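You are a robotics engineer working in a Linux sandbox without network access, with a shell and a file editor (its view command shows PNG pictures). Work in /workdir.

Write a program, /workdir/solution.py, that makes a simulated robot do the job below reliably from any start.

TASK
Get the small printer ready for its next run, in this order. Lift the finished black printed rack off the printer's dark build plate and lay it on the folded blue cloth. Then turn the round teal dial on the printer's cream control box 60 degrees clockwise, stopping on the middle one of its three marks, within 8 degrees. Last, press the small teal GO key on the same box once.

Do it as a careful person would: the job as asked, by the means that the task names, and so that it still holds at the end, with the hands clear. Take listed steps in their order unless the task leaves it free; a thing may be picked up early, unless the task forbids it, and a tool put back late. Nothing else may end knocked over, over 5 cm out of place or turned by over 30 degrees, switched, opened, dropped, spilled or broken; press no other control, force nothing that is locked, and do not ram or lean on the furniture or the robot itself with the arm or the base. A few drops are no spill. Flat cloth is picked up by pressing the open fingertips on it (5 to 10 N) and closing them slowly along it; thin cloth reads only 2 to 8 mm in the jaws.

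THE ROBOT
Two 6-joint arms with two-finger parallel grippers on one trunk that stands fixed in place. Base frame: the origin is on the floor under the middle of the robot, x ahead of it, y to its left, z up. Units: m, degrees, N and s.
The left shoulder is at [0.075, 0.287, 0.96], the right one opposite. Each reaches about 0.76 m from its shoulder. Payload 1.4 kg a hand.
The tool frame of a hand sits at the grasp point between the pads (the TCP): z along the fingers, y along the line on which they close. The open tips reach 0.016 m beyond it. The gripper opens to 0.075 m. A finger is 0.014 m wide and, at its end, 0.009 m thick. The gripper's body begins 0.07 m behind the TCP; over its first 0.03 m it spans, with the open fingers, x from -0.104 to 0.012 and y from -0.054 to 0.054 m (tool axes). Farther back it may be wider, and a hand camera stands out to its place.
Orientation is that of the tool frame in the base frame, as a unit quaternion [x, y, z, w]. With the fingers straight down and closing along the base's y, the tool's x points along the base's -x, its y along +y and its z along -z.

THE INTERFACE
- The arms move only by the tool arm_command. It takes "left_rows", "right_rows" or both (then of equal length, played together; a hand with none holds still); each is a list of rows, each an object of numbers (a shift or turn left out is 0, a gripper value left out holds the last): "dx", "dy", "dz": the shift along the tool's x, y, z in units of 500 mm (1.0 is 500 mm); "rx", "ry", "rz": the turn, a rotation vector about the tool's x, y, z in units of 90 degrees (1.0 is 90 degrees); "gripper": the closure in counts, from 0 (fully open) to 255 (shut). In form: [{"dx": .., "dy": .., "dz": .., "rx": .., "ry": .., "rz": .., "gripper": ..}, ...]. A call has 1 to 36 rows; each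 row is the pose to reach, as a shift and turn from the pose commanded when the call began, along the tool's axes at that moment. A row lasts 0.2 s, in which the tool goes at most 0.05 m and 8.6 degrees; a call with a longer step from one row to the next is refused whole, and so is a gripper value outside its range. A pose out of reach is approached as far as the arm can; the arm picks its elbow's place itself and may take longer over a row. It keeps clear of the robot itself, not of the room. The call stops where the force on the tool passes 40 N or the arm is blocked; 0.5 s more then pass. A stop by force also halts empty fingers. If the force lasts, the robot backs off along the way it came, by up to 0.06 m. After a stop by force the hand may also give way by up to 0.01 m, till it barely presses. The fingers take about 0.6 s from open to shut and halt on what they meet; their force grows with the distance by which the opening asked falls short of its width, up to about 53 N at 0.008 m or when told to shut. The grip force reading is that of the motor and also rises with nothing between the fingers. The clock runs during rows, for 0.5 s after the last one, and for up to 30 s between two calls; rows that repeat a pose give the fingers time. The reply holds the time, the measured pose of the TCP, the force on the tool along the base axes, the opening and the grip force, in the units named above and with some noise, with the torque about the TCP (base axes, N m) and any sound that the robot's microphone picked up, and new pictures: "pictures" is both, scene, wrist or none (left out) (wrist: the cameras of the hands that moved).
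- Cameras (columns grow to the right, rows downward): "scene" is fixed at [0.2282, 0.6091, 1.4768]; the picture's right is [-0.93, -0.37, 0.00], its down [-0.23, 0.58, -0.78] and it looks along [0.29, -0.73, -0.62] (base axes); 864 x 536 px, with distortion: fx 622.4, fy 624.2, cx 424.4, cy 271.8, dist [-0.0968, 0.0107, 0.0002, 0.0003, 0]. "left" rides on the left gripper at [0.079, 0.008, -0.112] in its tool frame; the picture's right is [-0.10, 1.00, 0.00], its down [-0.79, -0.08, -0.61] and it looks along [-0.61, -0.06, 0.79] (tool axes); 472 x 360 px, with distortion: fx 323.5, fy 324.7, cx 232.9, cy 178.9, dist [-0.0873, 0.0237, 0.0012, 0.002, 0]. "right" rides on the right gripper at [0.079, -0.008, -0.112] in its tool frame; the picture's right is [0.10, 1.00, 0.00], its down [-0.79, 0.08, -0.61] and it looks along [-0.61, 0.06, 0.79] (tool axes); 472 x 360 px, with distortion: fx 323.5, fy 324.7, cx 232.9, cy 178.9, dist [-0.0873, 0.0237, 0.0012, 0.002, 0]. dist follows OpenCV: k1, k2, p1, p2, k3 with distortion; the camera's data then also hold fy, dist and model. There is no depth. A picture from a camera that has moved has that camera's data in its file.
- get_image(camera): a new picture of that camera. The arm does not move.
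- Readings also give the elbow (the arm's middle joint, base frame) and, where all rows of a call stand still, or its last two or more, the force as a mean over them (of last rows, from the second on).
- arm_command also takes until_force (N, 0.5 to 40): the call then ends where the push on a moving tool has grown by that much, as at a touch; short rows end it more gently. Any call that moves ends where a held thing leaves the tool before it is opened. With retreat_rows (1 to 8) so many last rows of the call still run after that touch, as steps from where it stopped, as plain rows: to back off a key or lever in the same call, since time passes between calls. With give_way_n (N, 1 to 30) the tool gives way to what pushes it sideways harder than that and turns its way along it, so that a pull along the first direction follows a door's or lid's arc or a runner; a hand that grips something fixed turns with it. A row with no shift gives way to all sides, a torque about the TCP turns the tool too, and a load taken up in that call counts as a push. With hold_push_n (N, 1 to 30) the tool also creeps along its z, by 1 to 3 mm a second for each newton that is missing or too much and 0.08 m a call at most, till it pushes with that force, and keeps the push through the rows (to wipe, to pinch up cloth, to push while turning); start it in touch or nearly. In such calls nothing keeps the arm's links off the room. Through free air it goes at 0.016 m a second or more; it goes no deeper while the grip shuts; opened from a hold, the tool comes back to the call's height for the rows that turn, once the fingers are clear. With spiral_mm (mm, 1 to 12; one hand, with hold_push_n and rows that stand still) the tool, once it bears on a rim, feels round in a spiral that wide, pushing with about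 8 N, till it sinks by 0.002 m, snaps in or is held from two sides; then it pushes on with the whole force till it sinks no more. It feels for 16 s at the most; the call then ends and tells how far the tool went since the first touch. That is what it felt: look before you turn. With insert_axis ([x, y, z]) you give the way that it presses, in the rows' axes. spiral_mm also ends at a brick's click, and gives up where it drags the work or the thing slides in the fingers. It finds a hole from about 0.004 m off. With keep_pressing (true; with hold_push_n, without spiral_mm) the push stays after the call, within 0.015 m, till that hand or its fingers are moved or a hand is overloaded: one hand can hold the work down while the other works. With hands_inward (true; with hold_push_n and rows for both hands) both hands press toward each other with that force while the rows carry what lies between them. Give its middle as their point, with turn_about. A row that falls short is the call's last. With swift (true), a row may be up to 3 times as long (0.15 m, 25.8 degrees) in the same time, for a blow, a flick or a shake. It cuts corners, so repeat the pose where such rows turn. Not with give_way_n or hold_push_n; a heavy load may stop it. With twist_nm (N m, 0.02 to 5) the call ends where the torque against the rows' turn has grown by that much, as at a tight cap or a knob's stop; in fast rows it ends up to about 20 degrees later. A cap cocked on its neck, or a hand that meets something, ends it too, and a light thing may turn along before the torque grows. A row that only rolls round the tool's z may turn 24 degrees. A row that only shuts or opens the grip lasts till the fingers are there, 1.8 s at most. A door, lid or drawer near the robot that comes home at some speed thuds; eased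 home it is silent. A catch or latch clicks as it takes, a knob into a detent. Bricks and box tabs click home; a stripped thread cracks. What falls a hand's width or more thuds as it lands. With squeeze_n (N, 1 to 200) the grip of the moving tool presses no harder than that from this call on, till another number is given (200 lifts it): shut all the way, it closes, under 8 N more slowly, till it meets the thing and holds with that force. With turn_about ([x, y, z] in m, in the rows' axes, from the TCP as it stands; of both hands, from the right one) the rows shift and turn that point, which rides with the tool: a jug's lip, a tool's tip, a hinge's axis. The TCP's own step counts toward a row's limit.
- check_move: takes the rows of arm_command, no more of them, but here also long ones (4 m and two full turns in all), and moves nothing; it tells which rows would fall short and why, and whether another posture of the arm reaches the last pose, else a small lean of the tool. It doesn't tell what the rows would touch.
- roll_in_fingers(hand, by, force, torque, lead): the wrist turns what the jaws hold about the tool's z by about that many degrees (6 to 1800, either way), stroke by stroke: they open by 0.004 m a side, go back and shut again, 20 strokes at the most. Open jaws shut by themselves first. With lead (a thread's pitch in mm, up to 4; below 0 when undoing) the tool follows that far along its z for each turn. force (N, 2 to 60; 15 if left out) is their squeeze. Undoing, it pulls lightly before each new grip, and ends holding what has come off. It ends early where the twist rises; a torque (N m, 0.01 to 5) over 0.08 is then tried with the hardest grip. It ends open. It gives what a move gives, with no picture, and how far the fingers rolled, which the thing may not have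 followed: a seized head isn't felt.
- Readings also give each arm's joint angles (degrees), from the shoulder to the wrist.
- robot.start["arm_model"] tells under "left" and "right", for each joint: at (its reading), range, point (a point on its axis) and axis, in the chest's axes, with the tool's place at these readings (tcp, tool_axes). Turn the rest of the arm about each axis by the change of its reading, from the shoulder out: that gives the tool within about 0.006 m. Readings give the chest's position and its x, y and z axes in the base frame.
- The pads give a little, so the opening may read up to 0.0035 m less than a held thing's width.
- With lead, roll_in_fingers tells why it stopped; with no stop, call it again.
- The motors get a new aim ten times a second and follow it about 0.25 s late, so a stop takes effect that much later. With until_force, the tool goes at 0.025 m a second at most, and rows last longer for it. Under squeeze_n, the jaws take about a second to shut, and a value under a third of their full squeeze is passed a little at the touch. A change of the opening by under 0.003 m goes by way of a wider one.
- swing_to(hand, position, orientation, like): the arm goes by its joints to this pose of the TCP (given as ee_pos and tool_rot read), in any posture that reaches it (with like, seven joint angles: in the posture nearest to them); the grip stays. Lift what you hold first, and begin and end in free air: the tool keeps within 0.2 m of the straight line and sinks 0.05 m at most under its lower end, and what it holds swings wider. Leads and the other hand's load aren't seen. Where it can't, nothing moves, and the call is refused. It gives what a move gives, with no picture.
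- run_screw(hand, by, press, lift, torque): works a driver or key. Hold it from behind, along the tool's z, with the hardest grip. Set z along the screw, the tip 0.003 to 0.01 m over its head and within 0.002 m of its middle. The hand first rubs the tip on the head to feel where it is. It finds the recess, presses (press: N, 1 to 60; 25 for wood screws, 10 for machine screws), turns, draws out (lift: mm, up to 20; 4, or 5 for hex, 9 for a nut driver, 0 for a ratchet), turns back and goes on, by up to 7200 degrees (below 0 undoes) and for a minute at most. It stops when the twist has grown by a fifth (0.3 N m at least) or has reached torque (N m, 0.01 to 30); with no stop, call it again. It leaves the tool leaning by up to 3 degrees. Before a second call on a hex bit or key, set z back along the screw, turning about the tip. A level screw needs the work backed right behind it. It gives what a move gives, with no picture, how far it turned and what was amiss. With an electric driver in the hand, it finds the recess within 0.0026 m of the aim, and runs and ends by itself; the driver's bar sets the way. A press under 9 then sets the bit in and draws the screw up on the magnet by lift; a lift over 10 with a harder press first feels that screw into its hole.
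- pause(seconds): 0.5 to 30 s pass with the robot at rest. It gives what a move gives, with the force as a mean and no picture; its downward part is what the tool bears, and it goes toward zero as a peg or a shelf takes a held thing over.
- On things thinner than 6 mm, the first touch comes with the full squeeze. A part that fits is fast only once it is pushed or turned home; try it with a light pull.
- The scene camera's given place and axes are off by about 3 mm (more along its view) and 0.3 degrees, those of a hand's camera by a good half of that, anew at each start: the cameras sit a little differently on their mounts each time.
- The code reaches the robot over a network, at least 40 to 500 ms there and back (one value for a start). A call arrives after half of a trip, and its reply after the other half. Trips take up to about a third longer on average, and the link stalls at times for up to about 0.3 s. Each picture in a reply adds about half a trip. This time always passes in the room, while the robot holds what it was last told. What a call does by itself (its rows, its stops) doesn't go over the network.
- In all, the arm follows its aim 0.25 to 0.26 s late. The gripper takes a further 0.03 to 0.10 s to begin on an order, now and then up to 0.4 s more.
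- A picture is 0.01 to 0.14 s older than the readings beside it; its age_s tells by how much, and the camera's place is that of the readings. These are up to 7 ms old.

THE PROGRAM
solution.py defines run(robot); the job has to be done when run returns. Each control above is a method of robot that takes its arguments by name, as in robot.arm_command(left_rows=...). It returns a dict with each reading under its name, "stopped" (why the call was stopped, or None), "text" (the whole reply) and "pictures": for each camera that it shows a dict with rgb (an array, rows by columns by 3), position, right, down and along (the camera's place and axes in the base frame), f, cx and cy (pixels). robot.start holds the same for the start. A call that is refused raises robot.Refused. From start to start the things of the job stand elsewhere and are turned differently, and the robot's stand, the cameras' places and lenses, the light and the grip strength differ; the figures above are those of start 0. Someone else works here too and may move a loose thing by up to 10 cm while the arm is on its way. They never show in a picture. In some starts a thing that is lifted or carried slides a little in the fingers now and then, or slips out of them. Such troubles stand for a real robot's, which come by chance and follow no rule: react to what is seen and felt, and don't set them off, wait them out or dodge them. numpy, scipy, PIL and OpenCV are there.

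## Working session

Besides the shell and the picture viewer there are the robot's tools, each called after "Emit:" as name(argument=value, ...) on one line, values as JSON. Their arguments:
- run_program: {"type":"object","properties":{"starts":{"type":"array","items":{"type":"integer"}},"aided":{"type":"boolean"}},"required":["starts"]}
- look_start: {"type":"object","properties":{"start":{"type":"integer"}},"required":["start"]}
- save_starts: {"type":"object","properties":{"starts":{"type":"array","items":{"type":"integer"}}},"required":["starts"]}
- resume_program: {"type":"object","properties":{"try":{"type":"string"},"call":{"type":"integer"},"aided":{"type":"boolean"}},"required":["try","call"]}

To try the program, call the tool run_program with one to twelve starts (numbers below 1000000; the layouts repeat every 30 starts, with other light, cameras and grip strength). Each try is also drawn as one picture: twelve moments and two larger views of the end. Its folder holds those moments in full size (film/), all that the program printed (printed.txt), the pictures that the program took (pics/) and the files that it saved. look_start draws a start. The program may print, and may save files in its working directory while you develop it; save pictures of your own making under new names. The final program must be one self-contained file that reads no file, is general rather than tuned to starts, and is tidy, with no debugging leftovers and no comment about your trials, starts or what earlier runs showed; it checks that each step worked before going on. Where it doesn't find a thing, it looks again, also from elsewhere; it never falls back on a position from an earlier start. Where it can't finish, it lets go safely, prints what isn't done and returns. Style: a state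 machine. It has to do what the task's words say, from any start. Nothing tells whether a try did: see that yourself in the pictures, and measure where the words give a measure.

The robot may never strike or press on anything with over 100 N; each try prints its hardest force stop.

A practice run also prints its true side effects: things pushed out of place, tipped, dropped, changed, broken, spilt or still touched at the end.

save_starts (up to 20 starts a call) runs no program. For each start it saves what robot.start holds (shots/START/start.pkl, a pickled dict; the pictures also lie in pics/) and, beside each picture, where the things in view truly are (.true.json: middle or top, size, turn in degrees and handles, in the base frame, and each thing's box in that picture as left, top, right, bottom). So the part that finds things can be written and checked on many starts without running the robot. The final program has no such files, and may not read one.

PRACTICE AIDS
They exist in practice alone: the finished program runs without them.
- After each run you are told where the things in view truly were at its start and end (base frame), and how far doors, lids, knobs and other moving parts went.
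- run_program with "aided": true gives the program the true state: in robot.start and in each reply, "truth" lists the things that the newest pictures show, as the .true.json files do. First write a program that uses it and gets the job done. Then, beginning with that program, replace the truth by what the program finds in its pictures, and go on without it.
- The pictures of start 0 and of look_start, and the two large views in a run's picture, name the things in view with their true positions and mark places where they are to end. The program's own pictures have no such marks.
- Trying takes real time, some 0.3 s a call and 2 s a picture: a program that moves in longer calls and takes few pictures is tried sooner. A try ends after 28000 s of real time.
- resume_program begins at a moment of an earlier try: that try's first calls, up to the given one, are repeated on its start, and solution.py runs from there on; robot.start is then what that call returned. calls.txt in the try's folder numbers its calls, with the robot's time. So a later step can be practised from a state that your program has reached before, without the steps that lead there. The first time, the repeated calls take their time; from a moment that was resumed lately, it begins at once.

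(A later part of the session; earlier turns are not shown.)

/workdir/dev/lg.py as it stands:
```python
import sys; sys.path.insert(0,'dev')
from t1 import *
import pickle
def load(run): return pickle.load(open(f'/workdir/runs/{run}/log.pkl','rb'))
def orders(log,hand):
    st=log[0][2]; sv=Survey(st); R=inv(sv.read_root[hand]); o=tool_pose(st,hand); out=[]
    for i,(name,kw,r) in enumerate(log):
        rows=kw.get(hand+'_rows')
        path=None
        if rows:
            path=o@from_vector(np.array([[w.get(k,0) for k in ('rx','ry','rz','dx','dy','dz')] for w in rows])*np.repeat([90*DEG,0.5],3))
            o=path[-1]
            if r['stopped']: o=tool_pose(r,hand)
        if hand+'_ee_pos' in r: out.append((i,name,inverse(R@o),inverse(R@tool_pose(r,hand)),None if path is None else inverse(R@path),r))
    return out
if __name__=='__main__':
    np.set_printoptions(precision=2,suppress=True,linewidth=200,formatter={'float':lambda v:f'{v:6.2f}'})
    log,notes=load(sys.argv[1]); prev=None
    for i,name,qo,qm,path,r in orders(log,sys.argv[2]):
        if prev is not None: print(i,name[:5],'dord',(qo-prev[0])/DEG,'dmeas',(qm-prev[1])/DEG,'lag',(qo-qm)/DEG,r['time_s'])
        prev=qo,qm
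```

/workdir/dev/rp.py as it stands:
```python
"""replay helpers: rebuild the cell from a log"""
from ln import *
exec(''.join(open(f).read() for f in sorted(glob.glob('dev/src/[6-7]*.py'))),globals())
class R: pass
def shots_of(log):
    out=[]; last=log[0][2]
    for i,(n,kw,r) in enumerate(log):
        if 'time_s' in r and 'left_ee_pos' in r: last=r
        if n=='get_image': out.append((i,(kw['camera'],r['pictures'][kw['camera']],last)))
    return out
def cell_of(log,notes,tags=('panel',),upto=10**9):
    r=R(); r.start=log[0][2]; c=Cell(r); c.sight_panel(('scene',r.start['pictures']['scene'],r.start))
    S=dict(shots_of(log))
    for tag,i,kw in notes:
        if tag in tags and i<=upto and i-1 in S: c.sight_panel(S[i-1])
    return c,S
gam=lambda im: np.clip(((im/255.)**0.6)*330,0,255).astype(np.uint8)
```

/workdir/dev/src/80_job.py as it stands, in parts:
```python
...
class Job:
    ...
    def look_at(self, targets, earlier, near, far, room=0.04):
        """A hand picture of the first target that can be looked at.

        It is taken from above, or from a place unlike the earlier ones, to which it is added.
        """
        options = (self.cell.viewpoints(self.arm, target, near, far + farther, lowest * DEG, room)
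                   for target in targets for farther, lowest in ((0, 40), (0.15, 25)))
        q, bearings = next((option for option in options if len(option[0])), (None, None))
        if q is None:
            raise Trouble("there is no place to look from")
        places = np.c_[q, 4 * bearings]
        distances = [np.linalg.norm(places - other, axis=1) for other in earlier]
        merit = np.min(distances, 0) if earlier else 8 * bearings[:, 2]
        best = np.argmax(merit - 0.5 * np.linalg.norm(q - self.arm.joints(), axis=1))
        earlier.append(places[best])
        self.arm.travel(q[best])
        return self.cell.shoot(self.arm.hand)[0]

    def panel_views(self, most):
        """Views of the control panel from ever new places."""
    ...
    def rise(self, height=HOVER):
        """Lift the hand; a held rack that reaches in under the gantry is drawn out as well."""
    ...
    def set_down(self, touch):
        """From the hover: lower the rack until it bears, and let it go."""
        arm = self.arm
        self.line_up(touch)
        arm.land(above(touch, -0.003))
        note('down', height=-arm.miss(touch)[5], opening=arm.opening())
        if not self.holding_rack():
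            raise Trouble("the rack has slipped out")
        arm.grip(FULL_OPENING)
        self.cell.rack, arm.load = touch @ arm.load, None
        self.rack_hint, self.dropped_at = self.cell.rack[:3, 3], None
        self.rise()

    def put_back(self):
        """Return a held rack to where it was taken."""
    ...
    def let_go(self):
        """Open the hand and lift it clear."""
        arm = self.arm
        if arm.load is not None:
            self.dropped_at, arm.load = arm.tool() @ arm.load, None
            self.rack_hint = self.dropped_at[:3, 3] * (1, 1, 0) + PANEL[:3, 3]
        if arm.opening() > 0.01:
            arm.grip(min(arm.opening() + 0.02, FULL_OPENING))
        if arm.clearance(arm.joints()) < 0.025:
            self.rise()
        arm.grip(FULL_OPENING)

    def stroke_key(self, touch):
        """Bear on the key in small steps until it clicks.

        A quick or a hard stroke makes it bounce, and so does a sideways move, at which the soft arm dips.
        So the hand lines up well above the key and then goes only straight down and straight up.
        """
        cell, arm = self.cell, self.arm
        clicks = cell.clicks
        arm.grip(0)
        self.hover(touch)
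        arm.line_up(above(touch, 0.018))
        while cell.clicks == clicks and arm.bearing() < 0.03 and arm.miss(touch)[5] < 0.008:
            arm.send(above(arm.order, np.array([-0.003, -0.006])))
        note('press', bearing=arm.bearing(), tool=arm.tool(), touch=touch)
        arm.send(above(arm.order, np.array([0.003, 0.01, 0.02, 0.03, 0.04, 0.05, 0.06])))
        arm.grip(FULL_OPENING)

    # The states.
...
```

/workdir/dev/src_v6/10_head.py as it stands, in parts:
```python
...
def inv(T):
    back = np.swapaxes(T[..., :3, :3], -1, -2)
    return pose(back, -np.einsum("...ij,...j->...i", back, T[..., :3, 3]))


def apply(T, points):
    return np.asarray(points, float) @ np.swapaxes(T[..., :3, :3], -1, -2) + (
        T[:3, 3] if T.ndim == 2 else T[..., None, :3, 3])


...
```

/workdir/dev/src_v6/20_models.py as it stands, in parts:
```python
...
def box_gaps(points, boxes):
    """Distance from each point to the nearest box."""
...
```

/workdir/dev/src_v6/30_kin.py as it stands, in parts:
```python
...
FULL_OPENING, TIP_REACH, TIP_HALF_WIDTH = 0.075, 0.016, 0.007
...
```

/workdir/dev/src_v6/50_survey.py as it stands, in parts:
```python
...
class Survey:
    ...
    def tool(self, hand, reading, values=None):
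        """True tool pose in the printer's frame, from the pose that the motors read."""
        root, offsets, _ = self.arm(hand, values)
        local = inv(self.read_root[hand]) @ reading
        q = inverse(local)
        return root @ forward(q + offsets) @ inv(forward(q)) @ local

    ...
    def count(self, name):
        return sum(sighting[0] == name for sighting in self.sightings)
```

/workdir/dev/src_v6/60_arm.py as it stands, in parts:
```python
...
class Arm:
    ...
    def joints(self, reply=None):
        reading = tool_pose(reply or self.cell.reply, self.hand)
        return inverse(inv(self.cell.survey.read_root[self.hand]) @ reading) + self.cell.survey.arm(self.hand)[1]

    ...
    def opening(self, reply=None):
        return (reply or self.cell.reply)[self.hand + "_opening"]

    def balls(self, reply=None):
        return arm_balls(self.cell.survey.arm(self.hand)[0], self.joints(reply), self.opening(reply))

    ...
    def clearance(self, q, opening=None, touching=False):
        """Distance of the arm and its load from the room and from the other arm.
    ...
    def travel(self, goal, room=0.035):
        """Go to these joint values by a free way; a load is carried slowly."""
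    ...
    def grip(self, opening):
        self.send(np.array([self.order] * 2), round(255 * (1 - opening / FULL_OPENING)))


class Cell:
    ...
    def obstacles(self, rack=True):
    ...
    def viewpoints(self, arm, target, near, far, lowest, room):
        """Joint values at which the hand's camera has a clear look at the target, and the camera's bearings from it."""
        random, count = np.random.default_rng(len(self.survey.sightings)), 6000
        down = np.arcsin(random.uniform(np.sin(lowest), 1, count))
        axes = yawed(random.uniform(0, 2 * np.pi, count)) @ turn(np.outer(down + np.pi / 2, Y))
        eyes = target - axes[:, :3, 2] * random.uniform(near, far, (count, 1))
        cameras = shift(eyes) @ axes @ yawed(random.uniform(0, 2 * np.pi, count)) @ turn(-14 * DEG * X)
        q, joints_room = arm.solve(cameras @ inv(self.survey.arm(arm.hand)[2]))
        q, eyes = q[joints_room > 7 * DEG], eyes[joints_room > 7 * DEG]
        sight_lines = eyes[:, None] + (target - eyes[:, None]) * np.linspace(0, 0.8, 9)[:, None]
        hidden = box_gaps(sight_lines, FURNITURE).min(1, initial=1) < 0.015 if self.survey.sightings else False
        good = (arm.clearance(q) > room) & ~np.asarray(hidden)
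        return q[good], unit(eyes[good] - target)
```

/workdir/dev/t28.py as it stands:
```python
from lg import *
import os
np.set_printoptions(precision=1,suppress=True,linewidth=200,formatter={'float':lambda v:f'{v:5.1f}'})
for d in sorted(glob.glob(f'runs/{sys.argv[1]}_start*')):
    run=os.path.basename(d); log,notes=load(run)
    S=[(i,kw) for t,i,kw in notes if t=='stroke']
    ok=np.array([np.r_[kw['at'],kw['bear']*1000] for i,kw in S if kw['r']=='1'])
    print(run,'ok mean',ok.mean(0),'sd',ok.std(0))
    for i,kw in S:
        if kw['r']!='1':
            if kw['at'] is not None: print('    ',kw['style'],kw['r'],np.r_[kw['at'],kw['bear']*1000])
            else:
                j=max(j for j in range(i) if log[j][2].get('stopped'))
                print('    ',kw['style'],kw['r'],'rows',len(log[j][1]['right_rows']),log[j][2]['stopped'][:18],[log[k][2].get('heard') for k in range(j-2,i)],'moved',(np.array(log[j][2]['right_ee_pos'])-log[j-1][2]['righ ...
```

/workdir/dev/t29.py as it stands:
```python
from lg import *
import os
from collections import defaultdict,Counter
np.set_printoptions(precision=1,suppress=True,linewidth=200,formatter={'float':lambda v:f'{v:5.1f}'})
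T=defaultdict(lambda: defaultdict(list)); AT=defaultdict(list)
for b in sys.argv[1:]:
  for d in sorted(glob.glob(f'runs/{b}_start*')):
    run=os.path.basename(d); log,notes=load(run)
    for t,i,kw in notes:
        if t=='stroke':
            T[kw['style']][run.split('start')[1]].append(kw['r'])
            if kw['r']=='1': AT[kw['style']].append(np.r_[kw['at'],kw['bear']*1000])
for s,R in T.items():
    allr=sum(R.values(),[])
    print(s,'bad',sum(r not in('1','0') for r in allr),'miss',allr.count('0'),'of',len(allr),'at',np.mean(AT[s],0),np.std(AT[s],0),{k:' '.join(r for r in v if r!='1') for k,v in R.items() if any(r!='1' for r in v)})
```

Emit:
run_program(starts=[494,97,75,118,109,11,144,23], aided=true)

```text
start 494: the program ran to its end; ended at 1274 s after 856 calls; force stops 0; side effects: none; picture: runs/054_start494/film.png
truly, at the start (base frame, m): printed tool rack middle [0.755, -0.063, 0.86], turned 45.0 degrees; folded cleaning cloth middle [0.393, 0.194, 0.77], turned 10.0 degrees; small printer dial middle [0.57, 0.017, 0.803], turned to 0.0 degrees (shut 0.0, open 120.0); go key middle [0.597, -0.023, 0.794], slid to -0.0 (shut 0.0, open 0.002); usb stick middle [0.403, 0.424, 0.764], turned -25.0 degrees
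truly, at the end (base frame, m): printed tool rack middle [0.755, -0.063, 0.86], turned 45.0 degrees; folded cleaning cloth middle [0.393, 0.194, 0.77], turned 10.0 degrees; small printer dial middle [0.57, 0.017, 0.803], turned to 60.3 degrees (shut 0.0, open 120.0); go key middle [0.597, -0.023, 0.794], slid to -0.0 (shut 0.0, open 0.002); small printer type key middle [0.62, -0.004, 0.805], slid to -0.0 (shut 0.0, open 0.002); small printer bed middle [0.787, -0.071, 0.837], slid to 0.0 (shut 0.0, open 0.17); slate build plate middle [0.791, -0.073, 0.849], turned -45.0 degrees; small printer power switch middle [0.735, 0.187, 0.85], turned to 12.0 degrees (shut -12.0, open 12.0); small printer head middle [0.788, 0.073, 0.984], slid to 0.0 (shut -0.015, open 0.21); small printer beam middle [0.832, 0.057, 0.986], slid to 0.0 (shut -0.08, open 0.08); printed enclosure middle [0.385, 0.555, 0.771], turned -45.0 degrees; usb stick middle [0.403, 0.424, 0.764], turned -25.0 degrees; brass nozzle middle [0.454, 0.475, 0.769], turned -45.0 degrees; nozzle dish middle [0.463, 0.484, 0.767], turned 45.0 degrees; small printer feed tube middle [0.691, 0.157, 1.117]; brass nozzle middle [0.471, 0.492, 0.769], turned -45.0 degrees
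truly, parts that move: small printer dial turns from 0 (shut) to 120 (open) degrees: 0 at the start, 0 to 60.6 on the way, 60.3 at the end; go key slides from 0 (shut) to 2 (open) mm: -0 at the start, -0 to 2 on the way, -0 at the end; dryer lid turns from 0 (shut) to 95 (open) degrees: -0 at the start, -0 to -0 on the way, -0 at the end; small printer spool turntable turns from 0 (shut) to 360 (open) degrees: -0 at the start, -0 to -0 on the way, -0 at the end; small printer type key slides from 0 (shut) to 2 (open) mm: -0 at the start, -0 to -0 on the way, -0 at the end; small printer head slides from -15 (shut) to 210 (open) mm: 0 at the start, 0 to 0 on the way, 0 at the end; small printer power switch turns from -12 (shut) to 12 (open) degrees: 12 at the start, 12 to 12 on the way, 12 at the end; small printer bed slides from 0 (shut) to 170 (open) mm: 0 at the start, 0 to 0 on the way, 0 at the end

start 97: the program ran to its end; ended at 1373 s after 852 calls; force stops 0; side effects: none; picture: runs/054_start97/film.png
truly, at the start (base frame, m): printed tool rack middle [0.755, -0.063, 0.86], turned 45.0 degrees; folded cleaning cloth middle [0.442, 0.098, 0.77], turned 132.0 degrees; small printer dial middle [0.57, 0.017, 0.803], turned to 0.0 degrees (shut 0.0, open 120.0); go key middle [0.597, -0.023, 0.794], slid to -0.0 (shut 0.0, open 0.002); small printer type key middle [0.62, -0.003, 0.805], slid to -0.0 (shut 0.0, open 0.002); usb stick middle [0.403, 0.424, 0.764], turned -25.0 degrees
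truly, at the end (base frame, m): printed tool rack middle [0.755, -0.063, 0.86], turned 45.0 degrees; folded cleaning cloth middle [0.442, 0.098, 0.77], turned 132.0 degrees; small printer dial middle [0.57, 0.017, 0.803], turned to 58.7 degrees (shut 0.0, open 120.0); go key middle [0.597, -0.023, 0.794], slid to -0.0 (shut 0.0, open 0.002); small printer type key middle [0.62, -0.003, 0.805], slid to -0.0 (shut 0.0, open 0.002); small printer bed middle [0.787, -0.07, 0.837], slid to 0.0 (shut 0.0, open 0.17); slate build plate middle [0.791, -0.073, 0.849], turned -45.0 degrees; small printer head middle [0.788, 0.073, 0.984], slid to 0.0 (shut -0.015, open 0.21); art brush middle [0.246, 0.571, 0.765], turned -43.0 degrees; marker pen middle [0.251, 0.605, 0.769], turned -48.0 degrees; small printer beam middle [0.832, 0.057, 0.986], slid to 0.0 (shut -0.08, open 0.08); printed enclosure middle [0.385, 0.555, 0.771], turned -45.0 degrees; usb stick middle [0.403, 0.424, 0.764], turned -25.0 degrees; printed plaque middle [0.302, 0.634, 0.767], turned -45.0 degrees; filler tin lid middle [0.164, 0.681, 0.762], turned -20.0 degrees; dryer dial middle [0.404, 0.634, 0.784], turned to 0.0 degrees (shut 0.0, open 120.0)
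truly, parts that move: small printer dial turns from 0 (shut) to 120 (open) degrees: 0 at the start, 0 to 59 on the way, 58.7 at the end; go key slides from 0 (shut) to 2 (open) mm: -0 at the start, -0 to 2 on the way, -0 at the end; small printer type key slides from 0 (shut) to 2 (open) mm: -0 at the start, -0 to -0 on the way, -0 at the end; dryer dial turns from 0 (shut) to 120 (open) degrees: 0 at the start, 0 to 0 on the way, 0 at the end; dryer start key slides from 0 (shut) to 2 (open) mm: -0 at the start, -0 to -0 on the way, -0 at the end; bench scale tare button slides from 0 (shut) to 2 (open) mm: -0 at the start, -0 to -0 on the way, -0 at the end; small printer bed slides from 0 (shut) to 170 (open) mm: 0 at the start, 0 to 0 on the way, 0 at the end; small printer head slides from -15 (shut) to 210 (open) mm: 0 at the start, 0 to 0 on the way, 0 at the end

start 75: the program ran to its end; ended at 1146 s after 816 calls; force stops 0; side effects: none; picture: runs/054_start75/film.png
truly, at the start (base frame, m): printed tool rack middle [0.79, -0.098, 0.86], turned 45.0 degrees; folded cleaning cloth middle [0.38, 0.168, 0.77], turned 43.0 degrees; small printer dial middle [0.606, -0.018, 0.803], turned to 0.0 degrees (shut 0.0, open 120.0); go key middle [0.633, -0.058, 0.794], slid to -0.0 (shut 0.0, open 0.002); usb stick middle [0.438, 0.389, 0.764], turned -25.0 degrees; small printer type key middle [0.655, -0.039, 0.805], slid to -0.0 (shut 0.0, open 0.002)
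truly, at the end (base frame, m): printed tool rack middle [0.79, -0.098, 0.86], turned 45.0 degrees; folded cleaning cloth middle [0.38, 0.168, 0.77], turned 43.0 degrees; small printer dial middle [0.606, -0.018, 0.803], turned to 60.2 degrees (shut 0.0, open 120.0); go key middle [0.633, -0.058, 0.794], slid to -0.0 (shut 0.0, open 0.002); small printer type key middle [0.655, -0.039, 0.805], slid to -0.0 (shut 0.0, open 0.002); small printer bed middle [0.823, -0.106, 0.837], slid to 0.0 (shut 0.0, open 0.17); slate build plate middle [0.827, -0.108, 0.849], turned -45.0 degrees; small printer power switch middle [0.77, 0.152, 0.85], turned to 12.0 degrees (shut -12.0, open 12.0); small printer head middle [0.823, 0.037, 0.984], slid to 0.0 (shut -0.015, open 0.21); art brush middle [0.281, 0.536, 0.765], turned -43.0 degrees; marker pen middle [0.286, 0.569, 0.769], turned -48.0 degrees; small printer beam middle [0.867, 0.022, 0.986], slid to 0.0 (shut -0.08, open 0.08); printed plaque middle [0.337, 0.599, 0.767], turned -45.0 degrees; filler tin lid middle [0.2, 0.646, 0.762], turned -20.0 degrees; printed enclosure middle [0.421, 0.52, 0.771], turned -45.0 degrees; filler tin middle [0.268, 0.672, 0.771], turned -45.0 degrees
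truly, parts that move: small printer dial turns from 0 (shut) to 120 (open) degrees: 0 at the start, 0 to 60.2 on the way, 60.2 at the end; go key slides from 0 (shut) to 2 (open) mm: -0 at the start, -0 to 2 on the way, -0 at the end; small printer type key slides from 0 (shut) to 2 (open) mm: -0 at the start, -0 to -0 on the way, -0 at the end; bench scale tare button slides from 0 (shut) to 2 (open) mm: -0 at the start, -0 to -0 on the way, -0 at the end; dryer start key slides from 0 (shut) to 2 (open) mm: -0 at the start, -0 to -0 on the way, -0 at the end; dryer dial turns from 0 (shut) to 120 (open) degrees: 0 at the start, 0 to 0 on the way, 0 at the end; dryer lid turns from 0 (shut) to 95 (open) degrees: -0 at the start, -0 to -0 on the way, -0 at the end; small printer bed slides from 0 (shut) to 170 (open) mm: 0 at the start, 0 to 0 on the way, 0 at the end

start 118: the program ran to its end; ended at 1325 s after 852 calls; force stops 0; side effects: none; picture: runs/054_start118/film.png
truly, at the start (base frame, m): printed tool rack middle [0.675, -0.196, 0.86], turned 4.0 degrees; folded cleaning cloth middle [0.552, 0.284, 0.77], turned -110.0 degrees; small printer dial middle [0.565, 0.109, 0.803], turned to 0.0 degrees (shut 0.0, open 120.0); go key middle [0.556, 0.061, 0.794], slid to -0.0 (shut 0.0, open 0.002); large printer cord middle [0.64, -0.339, 0.717]; slate build plate middle [0.658, -0.111, 0.849], turned -90.0 degrees; small printer bed middle [0.657, -0.106, 0.837], slid to 0.0 (shut 0.0, open 0.17); small printer type key middle [0.586, 0.059, 0.805], slid to -0.0 (shut 0.0, open 0.002); large printer type key middle [0.703, -0.556, 0.813], slid to -0.0 (shut 0.0, open 0.002); home key middle [0.721, -0.556, 0.822], slid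 to -0.0 (shut 0.0, open 0.002); large printer power switch middle [0.75, -0.523, 0.801], turned to -12.0 degrees (shut -12.0, open 12.0)
truly, at the end (base frame, m): printed tool rack middle [0.675, -0.196, 0.86], turned 4.0 degrees; folded cleaning cloth middle [0.552, 0.284, 0.77], turned -110.0 degrees; small printer dial middle [0.565, 0.109, 0.803], turned to 61.2 degrees (shut 0.0, open 120.0); go key middle [0.556, 0.061, 0.794], slid to -0.0 (shut 0.0, open 0.002); small printer type key middle [0.586, 0.059, 0.805], slid to -0.0 (shut 0.0, open 0.002); small printer bed middle [0.657, -0.106, 0.837], slid to 0.0 (shut 0.0, open 0.17); slate build plate middle [0.658, -0.111, 0.849], turned -90.0 degrees; small printer head middle [0.758, -0.006, 0.984], slid to 0.0 (shut -0.015, open 0.21); small printer power switch middle [0.802, 0.113, 0.85], turned to 12.0 degrees (shut -12.0, open 12.0); small printer beam middle [0.778, -0.048, 0.986], slid to 0.0 (shut -0.08, open 0.08); small printer feed tube middle [0.75, 0.123, 1.117]; curved print scrap middle [0.898, -0.024, 0.762], turned -90.0 degrees; crimson pla spool middle [0.835, 0.35, 0.81], turned -70.0 degrees; small printer head cable middle [0.789, 0.054, 1.186]; large printer cord middle [0.64, -0.339, 0.717]
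truly, parts that move: small printer dial turns from 0 (shut) to 120 (open) degrees: 0 at the start, 0 to 61.2 on the way, 61.2 at the end; go key slides from 0 (shut) to 2 (open) mm: -0 at the start, -0 to 2 on the way, -0 at the end; small printer bed slides from 0 (shut) to 170 (open) mm: 0 at the start, 0 to 0 on the way, 0 at the end; small printer type key slides from 0 (shut) to 2 (open) mm: -0 at the start, -0 to -0 on the way, -0 at the end; large printer type key slides from 0 (shut) to 2 (open) mm: -0 at the start, -0 to -0 on the way, -0 at the end; home key slides from 0 (shut) to 2 (open) mm: -0 at the start, -0 to -0 on the way, -0 at the end; large printer power switch turns from -12 (shut) to 12 (open) degrees: -12 at the start, -12 to -12 on the way, -12 at the end; small printer head slides from -15 (shut) to 210 (open) mm: 0 at the start, 0 to 0 on the way, 0 at the end

start 109: the program ran to its end; ended at 1294 s after 867 calls; force stops 0; side effects: none; picture: runs/054_start109/film.png
truly, at the start (base frame, m): printed tool rack middle [0.573, -0.253, 0.86], turned 174.0 degrees; folded cleaning cloth middle [0.493, 0.288, 0.77], turned 125.0 degrees; small printer dial middle [0.515, 0.059, 0.803], turned to 0.0 degrees (shut 0.0, open 120.0); go key middle [0.506, 0.011, 0.794], slid to -0.0 (shut 0.0, open 0.002); small printer type key middle [0.536, 0.009, 0.805], slid to -0.0 (shut 0.0, open 0.002); small printer feed tube middle [0.7, 0.073, 1.117]; large printer cord middle [0.59, -0.389, 0.717]
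truly, at the end (base frame, m): printed tool rack middle [0.573, -0.253, 0.86], turned 174.0 degrees; folded cleaning cloth middle [0.493, 0.288, 0.77], turned 125.0 degrees; small printer dial middle [0.515, 0.059, 0.803], turned to 59.4 degrees (shut 0.0, open 120.0); go key middle [0.506, 0.011, 0.794], slid to -0.0 (shut 0.0, open 0.002); small printer type key middle [0.536, 0.009, 0.805], slid to -0.0 (shut 0.0, open 0.002); small printer bed middle [0.607, -0.157, 0.837], slid to 0.0 (shut 0.0, open 0.17); slate build plate middle [0.608, -0.161, 0.849], turned -90.0 degrees; small printer power switch middle [0.752, 0.062, 0.85], turned to 12.0 degrees (shut -12.0, open 12.0); small printer head middle [0.708, -0.056, 0.984], slid to 0.0 (shut -0.015, open 0.21); small printer beam middle [0.728, -0.098, 0.986], slid to 0.0 (shut -0.08, open 0.08); small printer feed tube middle [0.7, 0.073, 1.117]; crimson pla spool middle [0.785, 0.3, 0.81], turned -70.0 degrees; small printer head cable middle [0.739, 0.004, 1.186]; large printer cord middle [0.59, -0.389, 0.717]
truly, parts that move: small printer dial turns from 0 (shut) to 120 (open) degrees: 0 at the start, 0 to 59.4 on the way, 59.4 at the end; go key slides from 0 (shut) to 2 (open) mm: -0 at the start, -0 to 2 on the way, -0 at the end; small printer type key slides from 0 (shut) to 2 (open) mm: -0 at the start, -0 to -0 on the way, -0 at the end; small printer bed slides from 0 (shut) to 170 (open) mm: 0 at the start, 0 to 0 on the way, 0 at the end; small printer head slides from -15 (shut) to 210 (open) mm: 0 at the start, 0 to 0 on the way, 0 at the end; small printer power switch turns from -12 (shut) to 12 (open) degrees: 12 at the start, 12 to 12 on the way, 12 at the end; small printer beam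 slides from -80 (shut) to 80 (open) mm: 0 at the start, 0 to 0 on the way, 0 at the end; small printer spool turntable turns from 0 (shut) to 360 (open) degrees: -0 at the start, -0 to -0 on the way, -0 at the end

start 11: the program ran to its end; ended at 1362 s after 938 calls; force stops 0; side effects: none; picture: runs/054_start11/film.png
truly, at the start (base frame, m): printed tool rack middle [0.719, -0.028, 0.86], turned 45.0 degrees; folded cleaning cloth middle [0.393, 0.221, 0.77], turned -43.0 degrees; small printer dial middle [0.535, 0.053, 0.803], turned to 0.0 degrees (shut 0.0, open 120.0); go key middle [0.562, 0.012, 0.794], slid to -0.0 (shut 0.0, open 0.002); small printer type key middle [0.585, 0.032, 0.805], slid to -0.0 (shut 0.0, open 0.002); small printer feed tube middle [0.655, 0.193, 1.117]
truly, at the end (base frame, m): printed tool rack middle [0.719, -0.028, 0.86], turned 45.0 degrees; folded cleaning cloth middle [0.393, 0.221, 0.77], turned -43.0 degrees; small printer dial middle [0.535, 0.053, 0.803], turned to 58.6 degrees (shut 0.0, open 120.0); go key middle [0.562, 0.012, 0.794], slid to -0.0 (shut 0.0, open 0.002); small printer type key middle [0.585, 0.032, 0.805], slid to -0.0 (shut 0.0, open 0.002); small printer bed middle [0.752, -0.035, 0.837], slid to 0.0001 (shut 0.0, open 0.17); slate build plate middle [0.756, -0.037, 0.849], turned -45.0 degrees; small printer head middle [0.752, 0.108, 0.984], slid to 0.0 (shut -0.015, open 0.21); small printer beam middle [0.797, 0.092, 0.986], slid to 0.0 (shut -0.08, open 0.08); small printer feed tube middle [0.655, 0.193, 1.117]; crimson pla spool middle [0.555, 0.414, 0.81], turned -25.0 degrees; small printer head cable middle [0.732, 0.172, 1.186]; large printer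 cord middle [0.904, -0.211, 0.717]
truly, parts that move: small printer dial turns from 0 (shut) to 120 (open) degrees: 0 at the start, 0 to 58.9 on the way, 58.6 at the end; go key slides from 0 (shut) to 2 (open) mm: -0 at the start, -0 to 2 on the way, -0 at the end; small printer type key slides from 0 (shut) to 2 (open) mm: -0 at the start, -0 to -0 on the way, -0 at the end; bench scale tare button slides from 0 (shut) to 2 (open) mm: -0 at the start, -0 to -0 on the way, -0 at the end; dryer lid turns from 0 (shut) to 95 (open) degrees: -0 at the start, -0 to -0 on the way, -0 at the end; small printer bed slides from 0 (shut) to 170 (open) mm: 0 at the start, 0 to 0.1 on the way, 0.1 at the end; small printer head slides from -15 (shut) to 210 (open) mm: 0 at the start, 0 to 0 on the way, 0 at the end; small printer beam slides from -80 (shut) to 80 (open) mm: 0 at the start, 0 to 0 on the way, 0 at the end

start 144: the program ran to its end; ended at 1590 s after 911 calls; force stops 0; side effects: none; picture: runs/054_start144/film.png
truly, at the start (base frame, m): printed tool rack middle [0.719, -0.028, 0.86], turned 45.0 degrees; folded cleaning cloth middle [0.31, 0.284, 0.77], turned 19.0 degrees; small printer dial middle [0.535, 0.053, 0.803], turned to 0.0 degrees (shut 0.0, open 120.0); go key middle [0.562, 0.012, 0.794], slid to -0.0 (shut 0.0, open 0.002); small printer type key middle [0.585, 0.032, 0.805], slid to -0.0 (shut 0.0, open 0.002); small printer feed tube middle [0.655, 0.193, 1.117]
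truly, at the end (base frame, m): printed tool rack middle [0.719, -0.028, 0.86], turned 45.0 degrees; folded cleaning cloth middle [0.31, 0.284, 0.77], turned 19.0 degrees; small printer dial middle [0.535, 0.053, 0.803], turned to 59.3 degrees (shut 0.0, open 120.0); go key middle [0.562, 0.012, 0.794], slid to -0.0 (shut 0.0, open 0.002); small printer type key middle [0.585, 0.032, 0.805], slid to -0.0 (shut 0.0, open 0.002); small printer bed middle [0.752, -0.035, 0.837], slid to 0.0001 (shut 0.0, open 0.17); slate build plate middle [0.756, -0.037, 0.849], turned -45.0 degrees; small printer power switch middle [0.7, 0.222, 0.85], turned to 12.0 degrees (shut -12.0, open 12.0); small printer head middle [0.752, 0.108, 0.984], slid to 0.0 (shut -0.015, open 0.21); small printer beam middle [0.797, 0.092, 0.986], slid to 0.0 (shut -0.08, open 0.08); small printer feed tube middle [0.655, 0.193, 1.117]; curved print scrap middle [0.864, 0.193, 0.762], turned -45.0 degrees; crimson pla spool middle [0.555, 0.414, 0.81], turned -25.0 degrees; small printer head cable middle [0.732, 0.172, 1.186]; large printer cord middle [0.904, -0.211, 0.717]
truly, parts that move: small printer dial turns from 0 (shut) to 120 (open) degrees: 0 at the start, 0 to 59.3 on the way, 59.3 at the end; go key slides from 0 (shut) to 2 (open) mm: -0 at the start, -0 to 2 on the way, -0 at the end; small printer type key slides from 0 (shut) to 2 (open) mm: -0 at the start, -0 to -0 on the way, -0 at the end; dryer dial turns from 0 (shut) to 120 (open) degrees: 0 at the start, 0 to 0 on the way, 0 at the end; dryer start key slides from 0 (shut) to 2 (open) mm: -0 at the start, -0 to -0 on the way, -0 at the end; small printer power switch turns from -12 (shut) to 12 (open) degrees: 12 at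 the start, 12 to 12 on the way, 12 at the end; small printer head slides from -15 (shut) to 210 (open) mm: 0 at the start, 0 to 0 on the way, 0 at the end; small printer bed slides from 0 (shut) to 170 (open) mm: 0 at the start, 0 to 0.1 on the way, 0.1 at the end

start 23: the program ran to its end; ended at 1439 s after 897 calls; force stops 0; side effects: mini bed is still touched; picture: runs/054_start23/film.png
truly, at the start (base frame, m): printed tool rack middle [0.649, -0.099, 0.86], turned 45.0 degrees; folded cleaning cloth middle [0.254, 0.18, 0.77], turned 72.0 degrees; small printer dial middle [0.464, -0.018, 0.803], turned to 0.0 degrees (shut 0.0, open 120.0); go key middle [0.491, -0.059, 0.794], slid to -0.0 (shut 0.0, open 0.002); small printer feed tube middle [0.585, 0.122, 1.117]; small printer type key middle [0.514, -0.039, 0.805], slid to -0.0 (shut 0.0, open 0.002); usb stick middle [0.297, 0.389, 0.764], turned -25.0 degrees; crimson pla spool middle [0.484, 0.343, 0.81], turned -25.0 degrees; small printer power switch middle [0.629, 0.152, 0.85], turned to 12.0 degrees (shut -12.0, open 12.0); small printer head middle [0.682, 0.037, 0.984], slid to 0.0 (shut -0.015, open 0.21); small printer head cable middle [0.661, 0.102, 1.186]
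truly, at the end (base frame, m): printed tool rack middle [0.649, -0.099, 0.86], turned 45.0 degrees; folded cleaning cloth middle [0.254, 0.18, 0.77], turned 72.0 degrees; small printer dial middle [0.464, -0.018, 0.803], turned to 59.0 degrees (shut 0.0, open 120.0); go key middle [0.491, -0.059, 0.794], slid to -0.0 (shut 0.0, open 0.002); small printer type key middle [0.514, -0.039, 0.805], slid to -0.0 (shut 0.0, open 0.002); small printer bed middle [0.681, -0.106, 0.837], slid to 0.0 (shut 0.0, open 0.17); slate build plate middle [0.685, -0.108, 0.849], turned -45.0 degrees; small printer power switch middle [0.629, 0.152, 0.85], turned to 12.0 degrees (shut -12.0, open 12.0); small printer head middle [0.682, 0.037, 0.984], slid to 0.0 (shut -0.015, open 0.21); small printer beam middle [0.726, 0.021, 0.986], slid to 0.0 (shut -0.08, open 0.08); small printer feed tube middle [0.585, 0.122, 1.117]; curved print scrap middle [0.793, 0.123, 0.762], turned -45.0 degrees; crimson pla spool middle [0.484, 0.343, 0.81], turned -25.0 degrees; small printer head cable middle [0.661, 0.102, 1.186]; large printer cord middle [0.834, -0.282, 0.717]
truly, parts that move: small printer dial turns from 0 (shut) to 120 (open) degrees: 0 at the start, 0 to 59 on the way, 59 at the end; go key slides from 0 (shut) to 2 (open) mm: -0 at the start, -0 to 2 on the way, -0 at the end; small printer type key slides from 0 (shut) to 2 (open) mm: -0 at the start, -0 to -0 on the way, -0 at the end; small printer power switch turns from -12 (shut) to 12 (open) degrees: 12 at the start, 12 to 12 on the way, 12 at the end; small printer head slides from -15 (shut) to 210 (open) mm: 0 at the start, 0 to 0 on the way, 0 at the end; dryer dial turns from 0 (shut) to 120 (open) degrees: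 0 at the start, 0 to 0 on the way, 0 at the end; dryer start key slides from 0 (shut) to 2 (open) mm: -0 at the start, -0 to -0 on the way, -0 at the end; dryer lid turns from 0 (shut) to 95 (open) degrees: -0 at the start, -0 to -0 on the way, -0 at the end
```

```bash
cd /workdir && python dev/t29.py 054; python dev/t28.py 054
```

```text
right bad 0 miss 0 of 330 at [  3.0  -0.2   0.5  13.2] [  1.5   1.1   0.9   2.7] {}
left bad 0 miss 0 of 150 at [  2.1  -2.2   0.6  13.9] [  1.8   1.6   0.8   2.2] {}
054_start109 ok mean [  4.1  -0.2   1.5  13.2] sd [  1.6   2.2   0.5   1.3]
054_start11 ok mean [  2.4  -1.2   0.6  13.5] sd [  1.9   1.8   0.6   2.0]
054_start118 ok mean [  2.5   0.1   0.6  14.7] sd [  1.5   1.1   0.6   2.5]
054_start144 ok mean [  2.5  -1.4   0.5  14.3] sd [  1.8   1.7   0.6   2.2]
054_start23 ok mean [  2.7  -1.9   0.4  13.0] sd [  2.2   1.7   0.5   3.2]
054_start494 ok mean [  2.3  -0.5  -0.6  13.3] sd [  1.2   0.7   0.7   2.4]
054_start75 ok mean [  2.7  -1.2   1.5  14.5] sd [  0.8   0.6   0.3   0.9]
054_start97 ok mean [  2.4  -0.5  -0.0  10.5] sd [  1.0   0.8   0.5   2.9]
```

View /workdir/runs/054_start23/film.png

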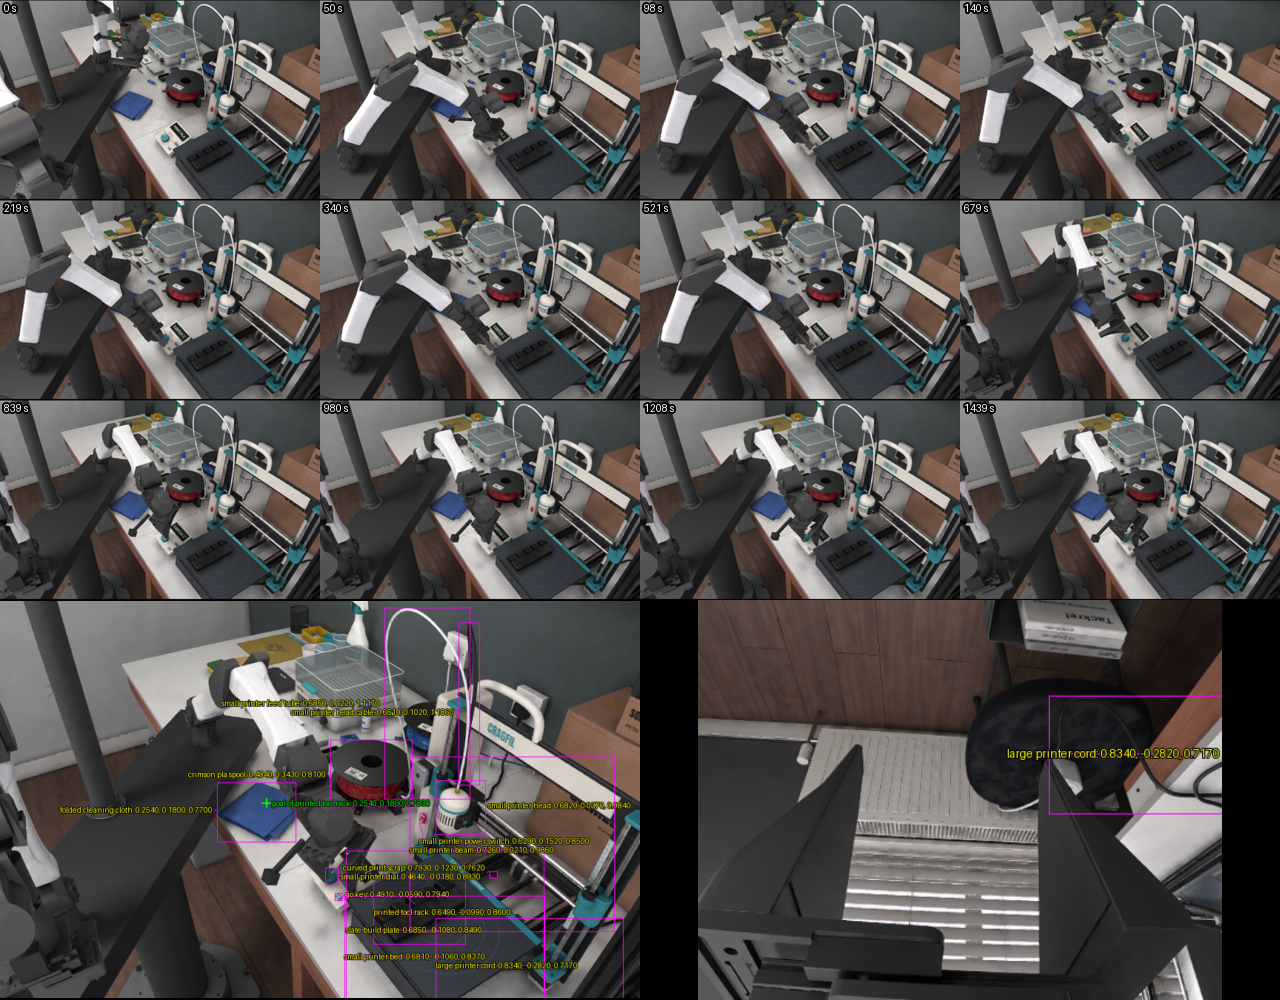

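```bash
cd /workdir && sed -n 1,8p dev/src/20_models.py; sed -n 45,80p dev/src/20_models.py; python - <<'E'
import sys; sys.path.insert(0,'dev')
from rp import *
np.set_printoptions(precision=1,suppress=True,linewidth=200,formatter={'float':lambda v:f'{v:6.1f}'})
for run in ('054_start23','054_start11','054_start144'):
    log,notes=load(run); c,S=cell_of(log,notes,('panel',))
    arm=c.arms['left']
    for j in (-3,-2,-1):
        c.reply=log[j][2]; T=arm.tool()
        cen,rad=arm.balls(); g=box_gaps(cen,c.obstacles())-rad; k=g.argmin()
        print(run,j,'open',arm.opening(),'tcp',T[:3,3]*1000,'gap %.1f'%(g[k]*1000),'ball',k,apply(inv(T),cen[k])*1000,'at',cen[k]*1000)
    print(T[:3,:3]*100)
E
```

```text
# ---------------------------------------------------------------- the things of the job

DESK_Z, PLATE_Z, CLOTH_Z = 0.760, 0.850, 0.780
DESK_EDGE_X = -0.112
PLATE = (-0.029, 0.211, -0.347, -0.093)
ON_PLATE = np.array([0.06, -0.21, PLATE_Z])

# The control panel slopes by 20 degrees. Its own frame lies at the foot of the dial.
    (pose(), (0.165, -0.142, 0.933), (0.23, -0.086, 1.05)),             # print head
    (pose(), (0.13, -0.13, 1.05), (0.25, 0.13, 1.35)),                  # arch of the feed tube
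    (pose(), (0.16, 0.06, 0.95), (0.30, 0.14, 1.1)),                    # its way down to the spool
    (pose(), (0.165, 0.13, 0.7), (0.8, 1.5, 0.85)),                     # spool and loose things
    (pose(), (0.0, 0.50, 0.7), (0.8, 1.5, 0.80)),                       # tools farther along the desk
    (pose(), (0.33, 0.48, 0.7), (0.8, 1.5, 1.10)),                      # filament dryer
    (pose(), (-0.11, -0.50, 0.7), (0.8, -0.37, 0.80)),                  # cords beside the printer
    (pose(), (0.05, -1.5, 0.7), (0.8, -0.48, 1.6)),                     # the neighbouring printer
]
# Until the printer is found, the arms stay close to the robot and high up (base frame).
UNSEEN_ROOM = [(pose(), (0.1, -2, 0), (2, 2, 0.90)), (pose(), (0.44, -2, 0), (2, 2, 2))]
# The robot's cross-beam and mast, in the base frame.
TRUNK = [((-0.10, -0.43, 0.0), (0.175, 0.43, 0.86)), ((-0.05, -0.04, 0.8), (0.03, 0.04, 2.0))]
# What falls on the sloping control box hits its keys and slides off the desk, so the rack is carried
# past behind the box. A passage holds the rack's possible poses at its two ends; the best comes first.
_PASSAGE_ENDS = np.array([[(0.106, -0.115, 0.895)], [(0.120, 0.065, 0.885)]])
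PASSAGES = [shift(_PASSAGE_ENDS) @ yawed(np.r_[-16:9:8, 164:189:8] * DEG)]
PASSAGES += [shift(_PASSAGE_ENDS - nearer * X) @ yawed(np.arange(0, 360, 10) * DEG) for nearer in (0, 0.03)]


def cloth_box(cloth):
    return cloth, (-CLOTH_SIDE / 2, -CLOTH_SIDE / 2, DESK_Z - CLOTH_Z), (CLOTH_SIDE / 2, CLOTH_SIDE / 2, 0)


def box_gaps(points, boxes):
    """Distance from each point to the nearest box."""
    nearest = np.inf
    for frame, low, high in boxes:
        local = (points - frame[:3, 3]) @ frame[:3, :3]
        outside = np.maximum(np.subtract(low, local), np.subtract(local, high))
        gap = np.linalg.norm(np.maximum(outside, 0), axis=-1) + np.minimum(outside.max(-1), 0)
        nearest = np.minimum(nearest, gap)
    return nearest


054_start23 -3 open 0.0001 tcp [ -15.9  -52.5  811.5] gap -0.6 ball 1 [  -3.0    4.0   11.0] at [  -9.5  -50.8  801.3]
054_start23 -2 open 0.0001 tcp [ -18.2  -47.4  843.1] gap 30.0 ball 1 [  -3.0    4.1   11.0] at [ -11.8  -45.4  833.0]
054_start23 -1 open 0.0748 tcp [ -17.5  -46.4  843.3] gap -0.0 ball 2 [   3.0  -41.4   11.0] at [  -7.6  -88.0  846.5]
[[ -89.3  -19.6   40.4]
 [ -30.8   92.2  -23.6]
 [ -32.6  -33.5  -88.4]]
054_start11 -3 open 0.0001 tcp [ -16.2  -49.7  812.6] gap 0.6 ball 3 [   3.0    4.1   11.0] at [ -15.2  -50.0  800.5]
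054_start11 -2 open 0.0001 tcp [ -18.2  -45.1  848.8] gap 35.4 ball 3 [   3.0    4.1   11.0] at [ -17.2  -45.1  836.8]
054_start11 -1 open 0.0751 tcp [ -17.7  -45.5  850.5] gap 3.4 ball 2 [   3.0  -41.6   11.0] at [  -3.7  -86.0  854.8]
[[ -85.7  -28.4   43.0]
 [ -40.3   89.0  -21.5]
 [ -32.2  -35.8  -87.7]]
054_start144 -3 open 0.0 tcp [ -16.4  -48.1  812.0] gap 0.2 ball 3 [   3.0    4.0   11.0] at [ -15.4  -48.5  800.0]
054_start144 -2 open 0.0 tcp [ -17.4  -43.4  847.0] gap 33.0 ball 1 [  -3.0    4.0   11.0] at [ -11.3  -41.0  836.8]
054_start144 -1 open 0.0751 tcp [ -17.4  -43.1  850.2] gap 5.2 ball 2 [   3.0  -41.5   11.0] at [  -3.8  -83.8  854.3]
[[ -86.1  -27.7   42.6]
 [ -39.4   89.4  -21.5]
 [ -32.2  -35.3  -87.9]]
```

```bash
cd /workdir && python - <<'E'
p='dev/src/80_job.py'; s=open(p).read()
def rep(a,b,n=1):
    global s
    assert s.count(a)==n,(a,s.count(a)); s=s.replace(a,b)
rep('''        self.arm.travel(q[best])
        return self.cell.shoot''','''        self.arm.travel(q[best])
        if self.arm.opening() < FULL_OPENING - 0.003:       # the fingers would block the view
            self.arm.grip(FULL_OPENING)
        return self.cell.shoot''')
rep('''        if arm.clearance(arm.joints()) < 0.025:
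            self.rise()
        arm.grip(FULL_OPENING)
''','''        if arm.clearance(arm.joints()) < 0.025:
            self.rise()
''')
rep('''0.05, 0.06])))
        arm.grip(FULL_OPENING)
''','''0.05, 0.06])))
''')
rep('''        self.rise()
        arm.grip(FULL_OPENING)
''','''        self.rise()
''',2)
open(p,'w').write(s)
p='dev/src/60_arm.py'; s=open(p).read()
rep("good = (arm.clearance(q) > room)","good = (arm.clearance(q, FULL_OPENING) > room)")
open(p,'w').write(s)
E
diff dev/src_v6/80_job.py dev/src/80_job.py; sh dev/b.sh
```

```text
5c5
<     STEPS = ("lay the rack on the cloth", "turn the dial to its middle mark", "press GO")
---
>     STEPS = ("lay the rack on the cloth", "turn the dial to its middle mark", "press GO just once")
59a60,61
>         if self.arm.opening() < FULL_OPENING - 0.003:       # the fingers would block the view
>             self.arm.grip(FULL_OPENING)
240d241
<         arm.grip(FULL_OPENING)
256,257c257
<         arm.send(above(arm.order, np.array([0.03, 0.05, 0.06])))
<         arm.grip(FULL_OPENING)
---
>         arm.send(above(arm.order, np.array([0.003, 0.01, 0.02, 0.03, 0.04, 0.05, 0.06])))
310d309
<         arm.grip(FULL_OPENING)
392d390
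<         arm.grip(FULL_OPENING)
407a406
>                 return self.clear_away
```

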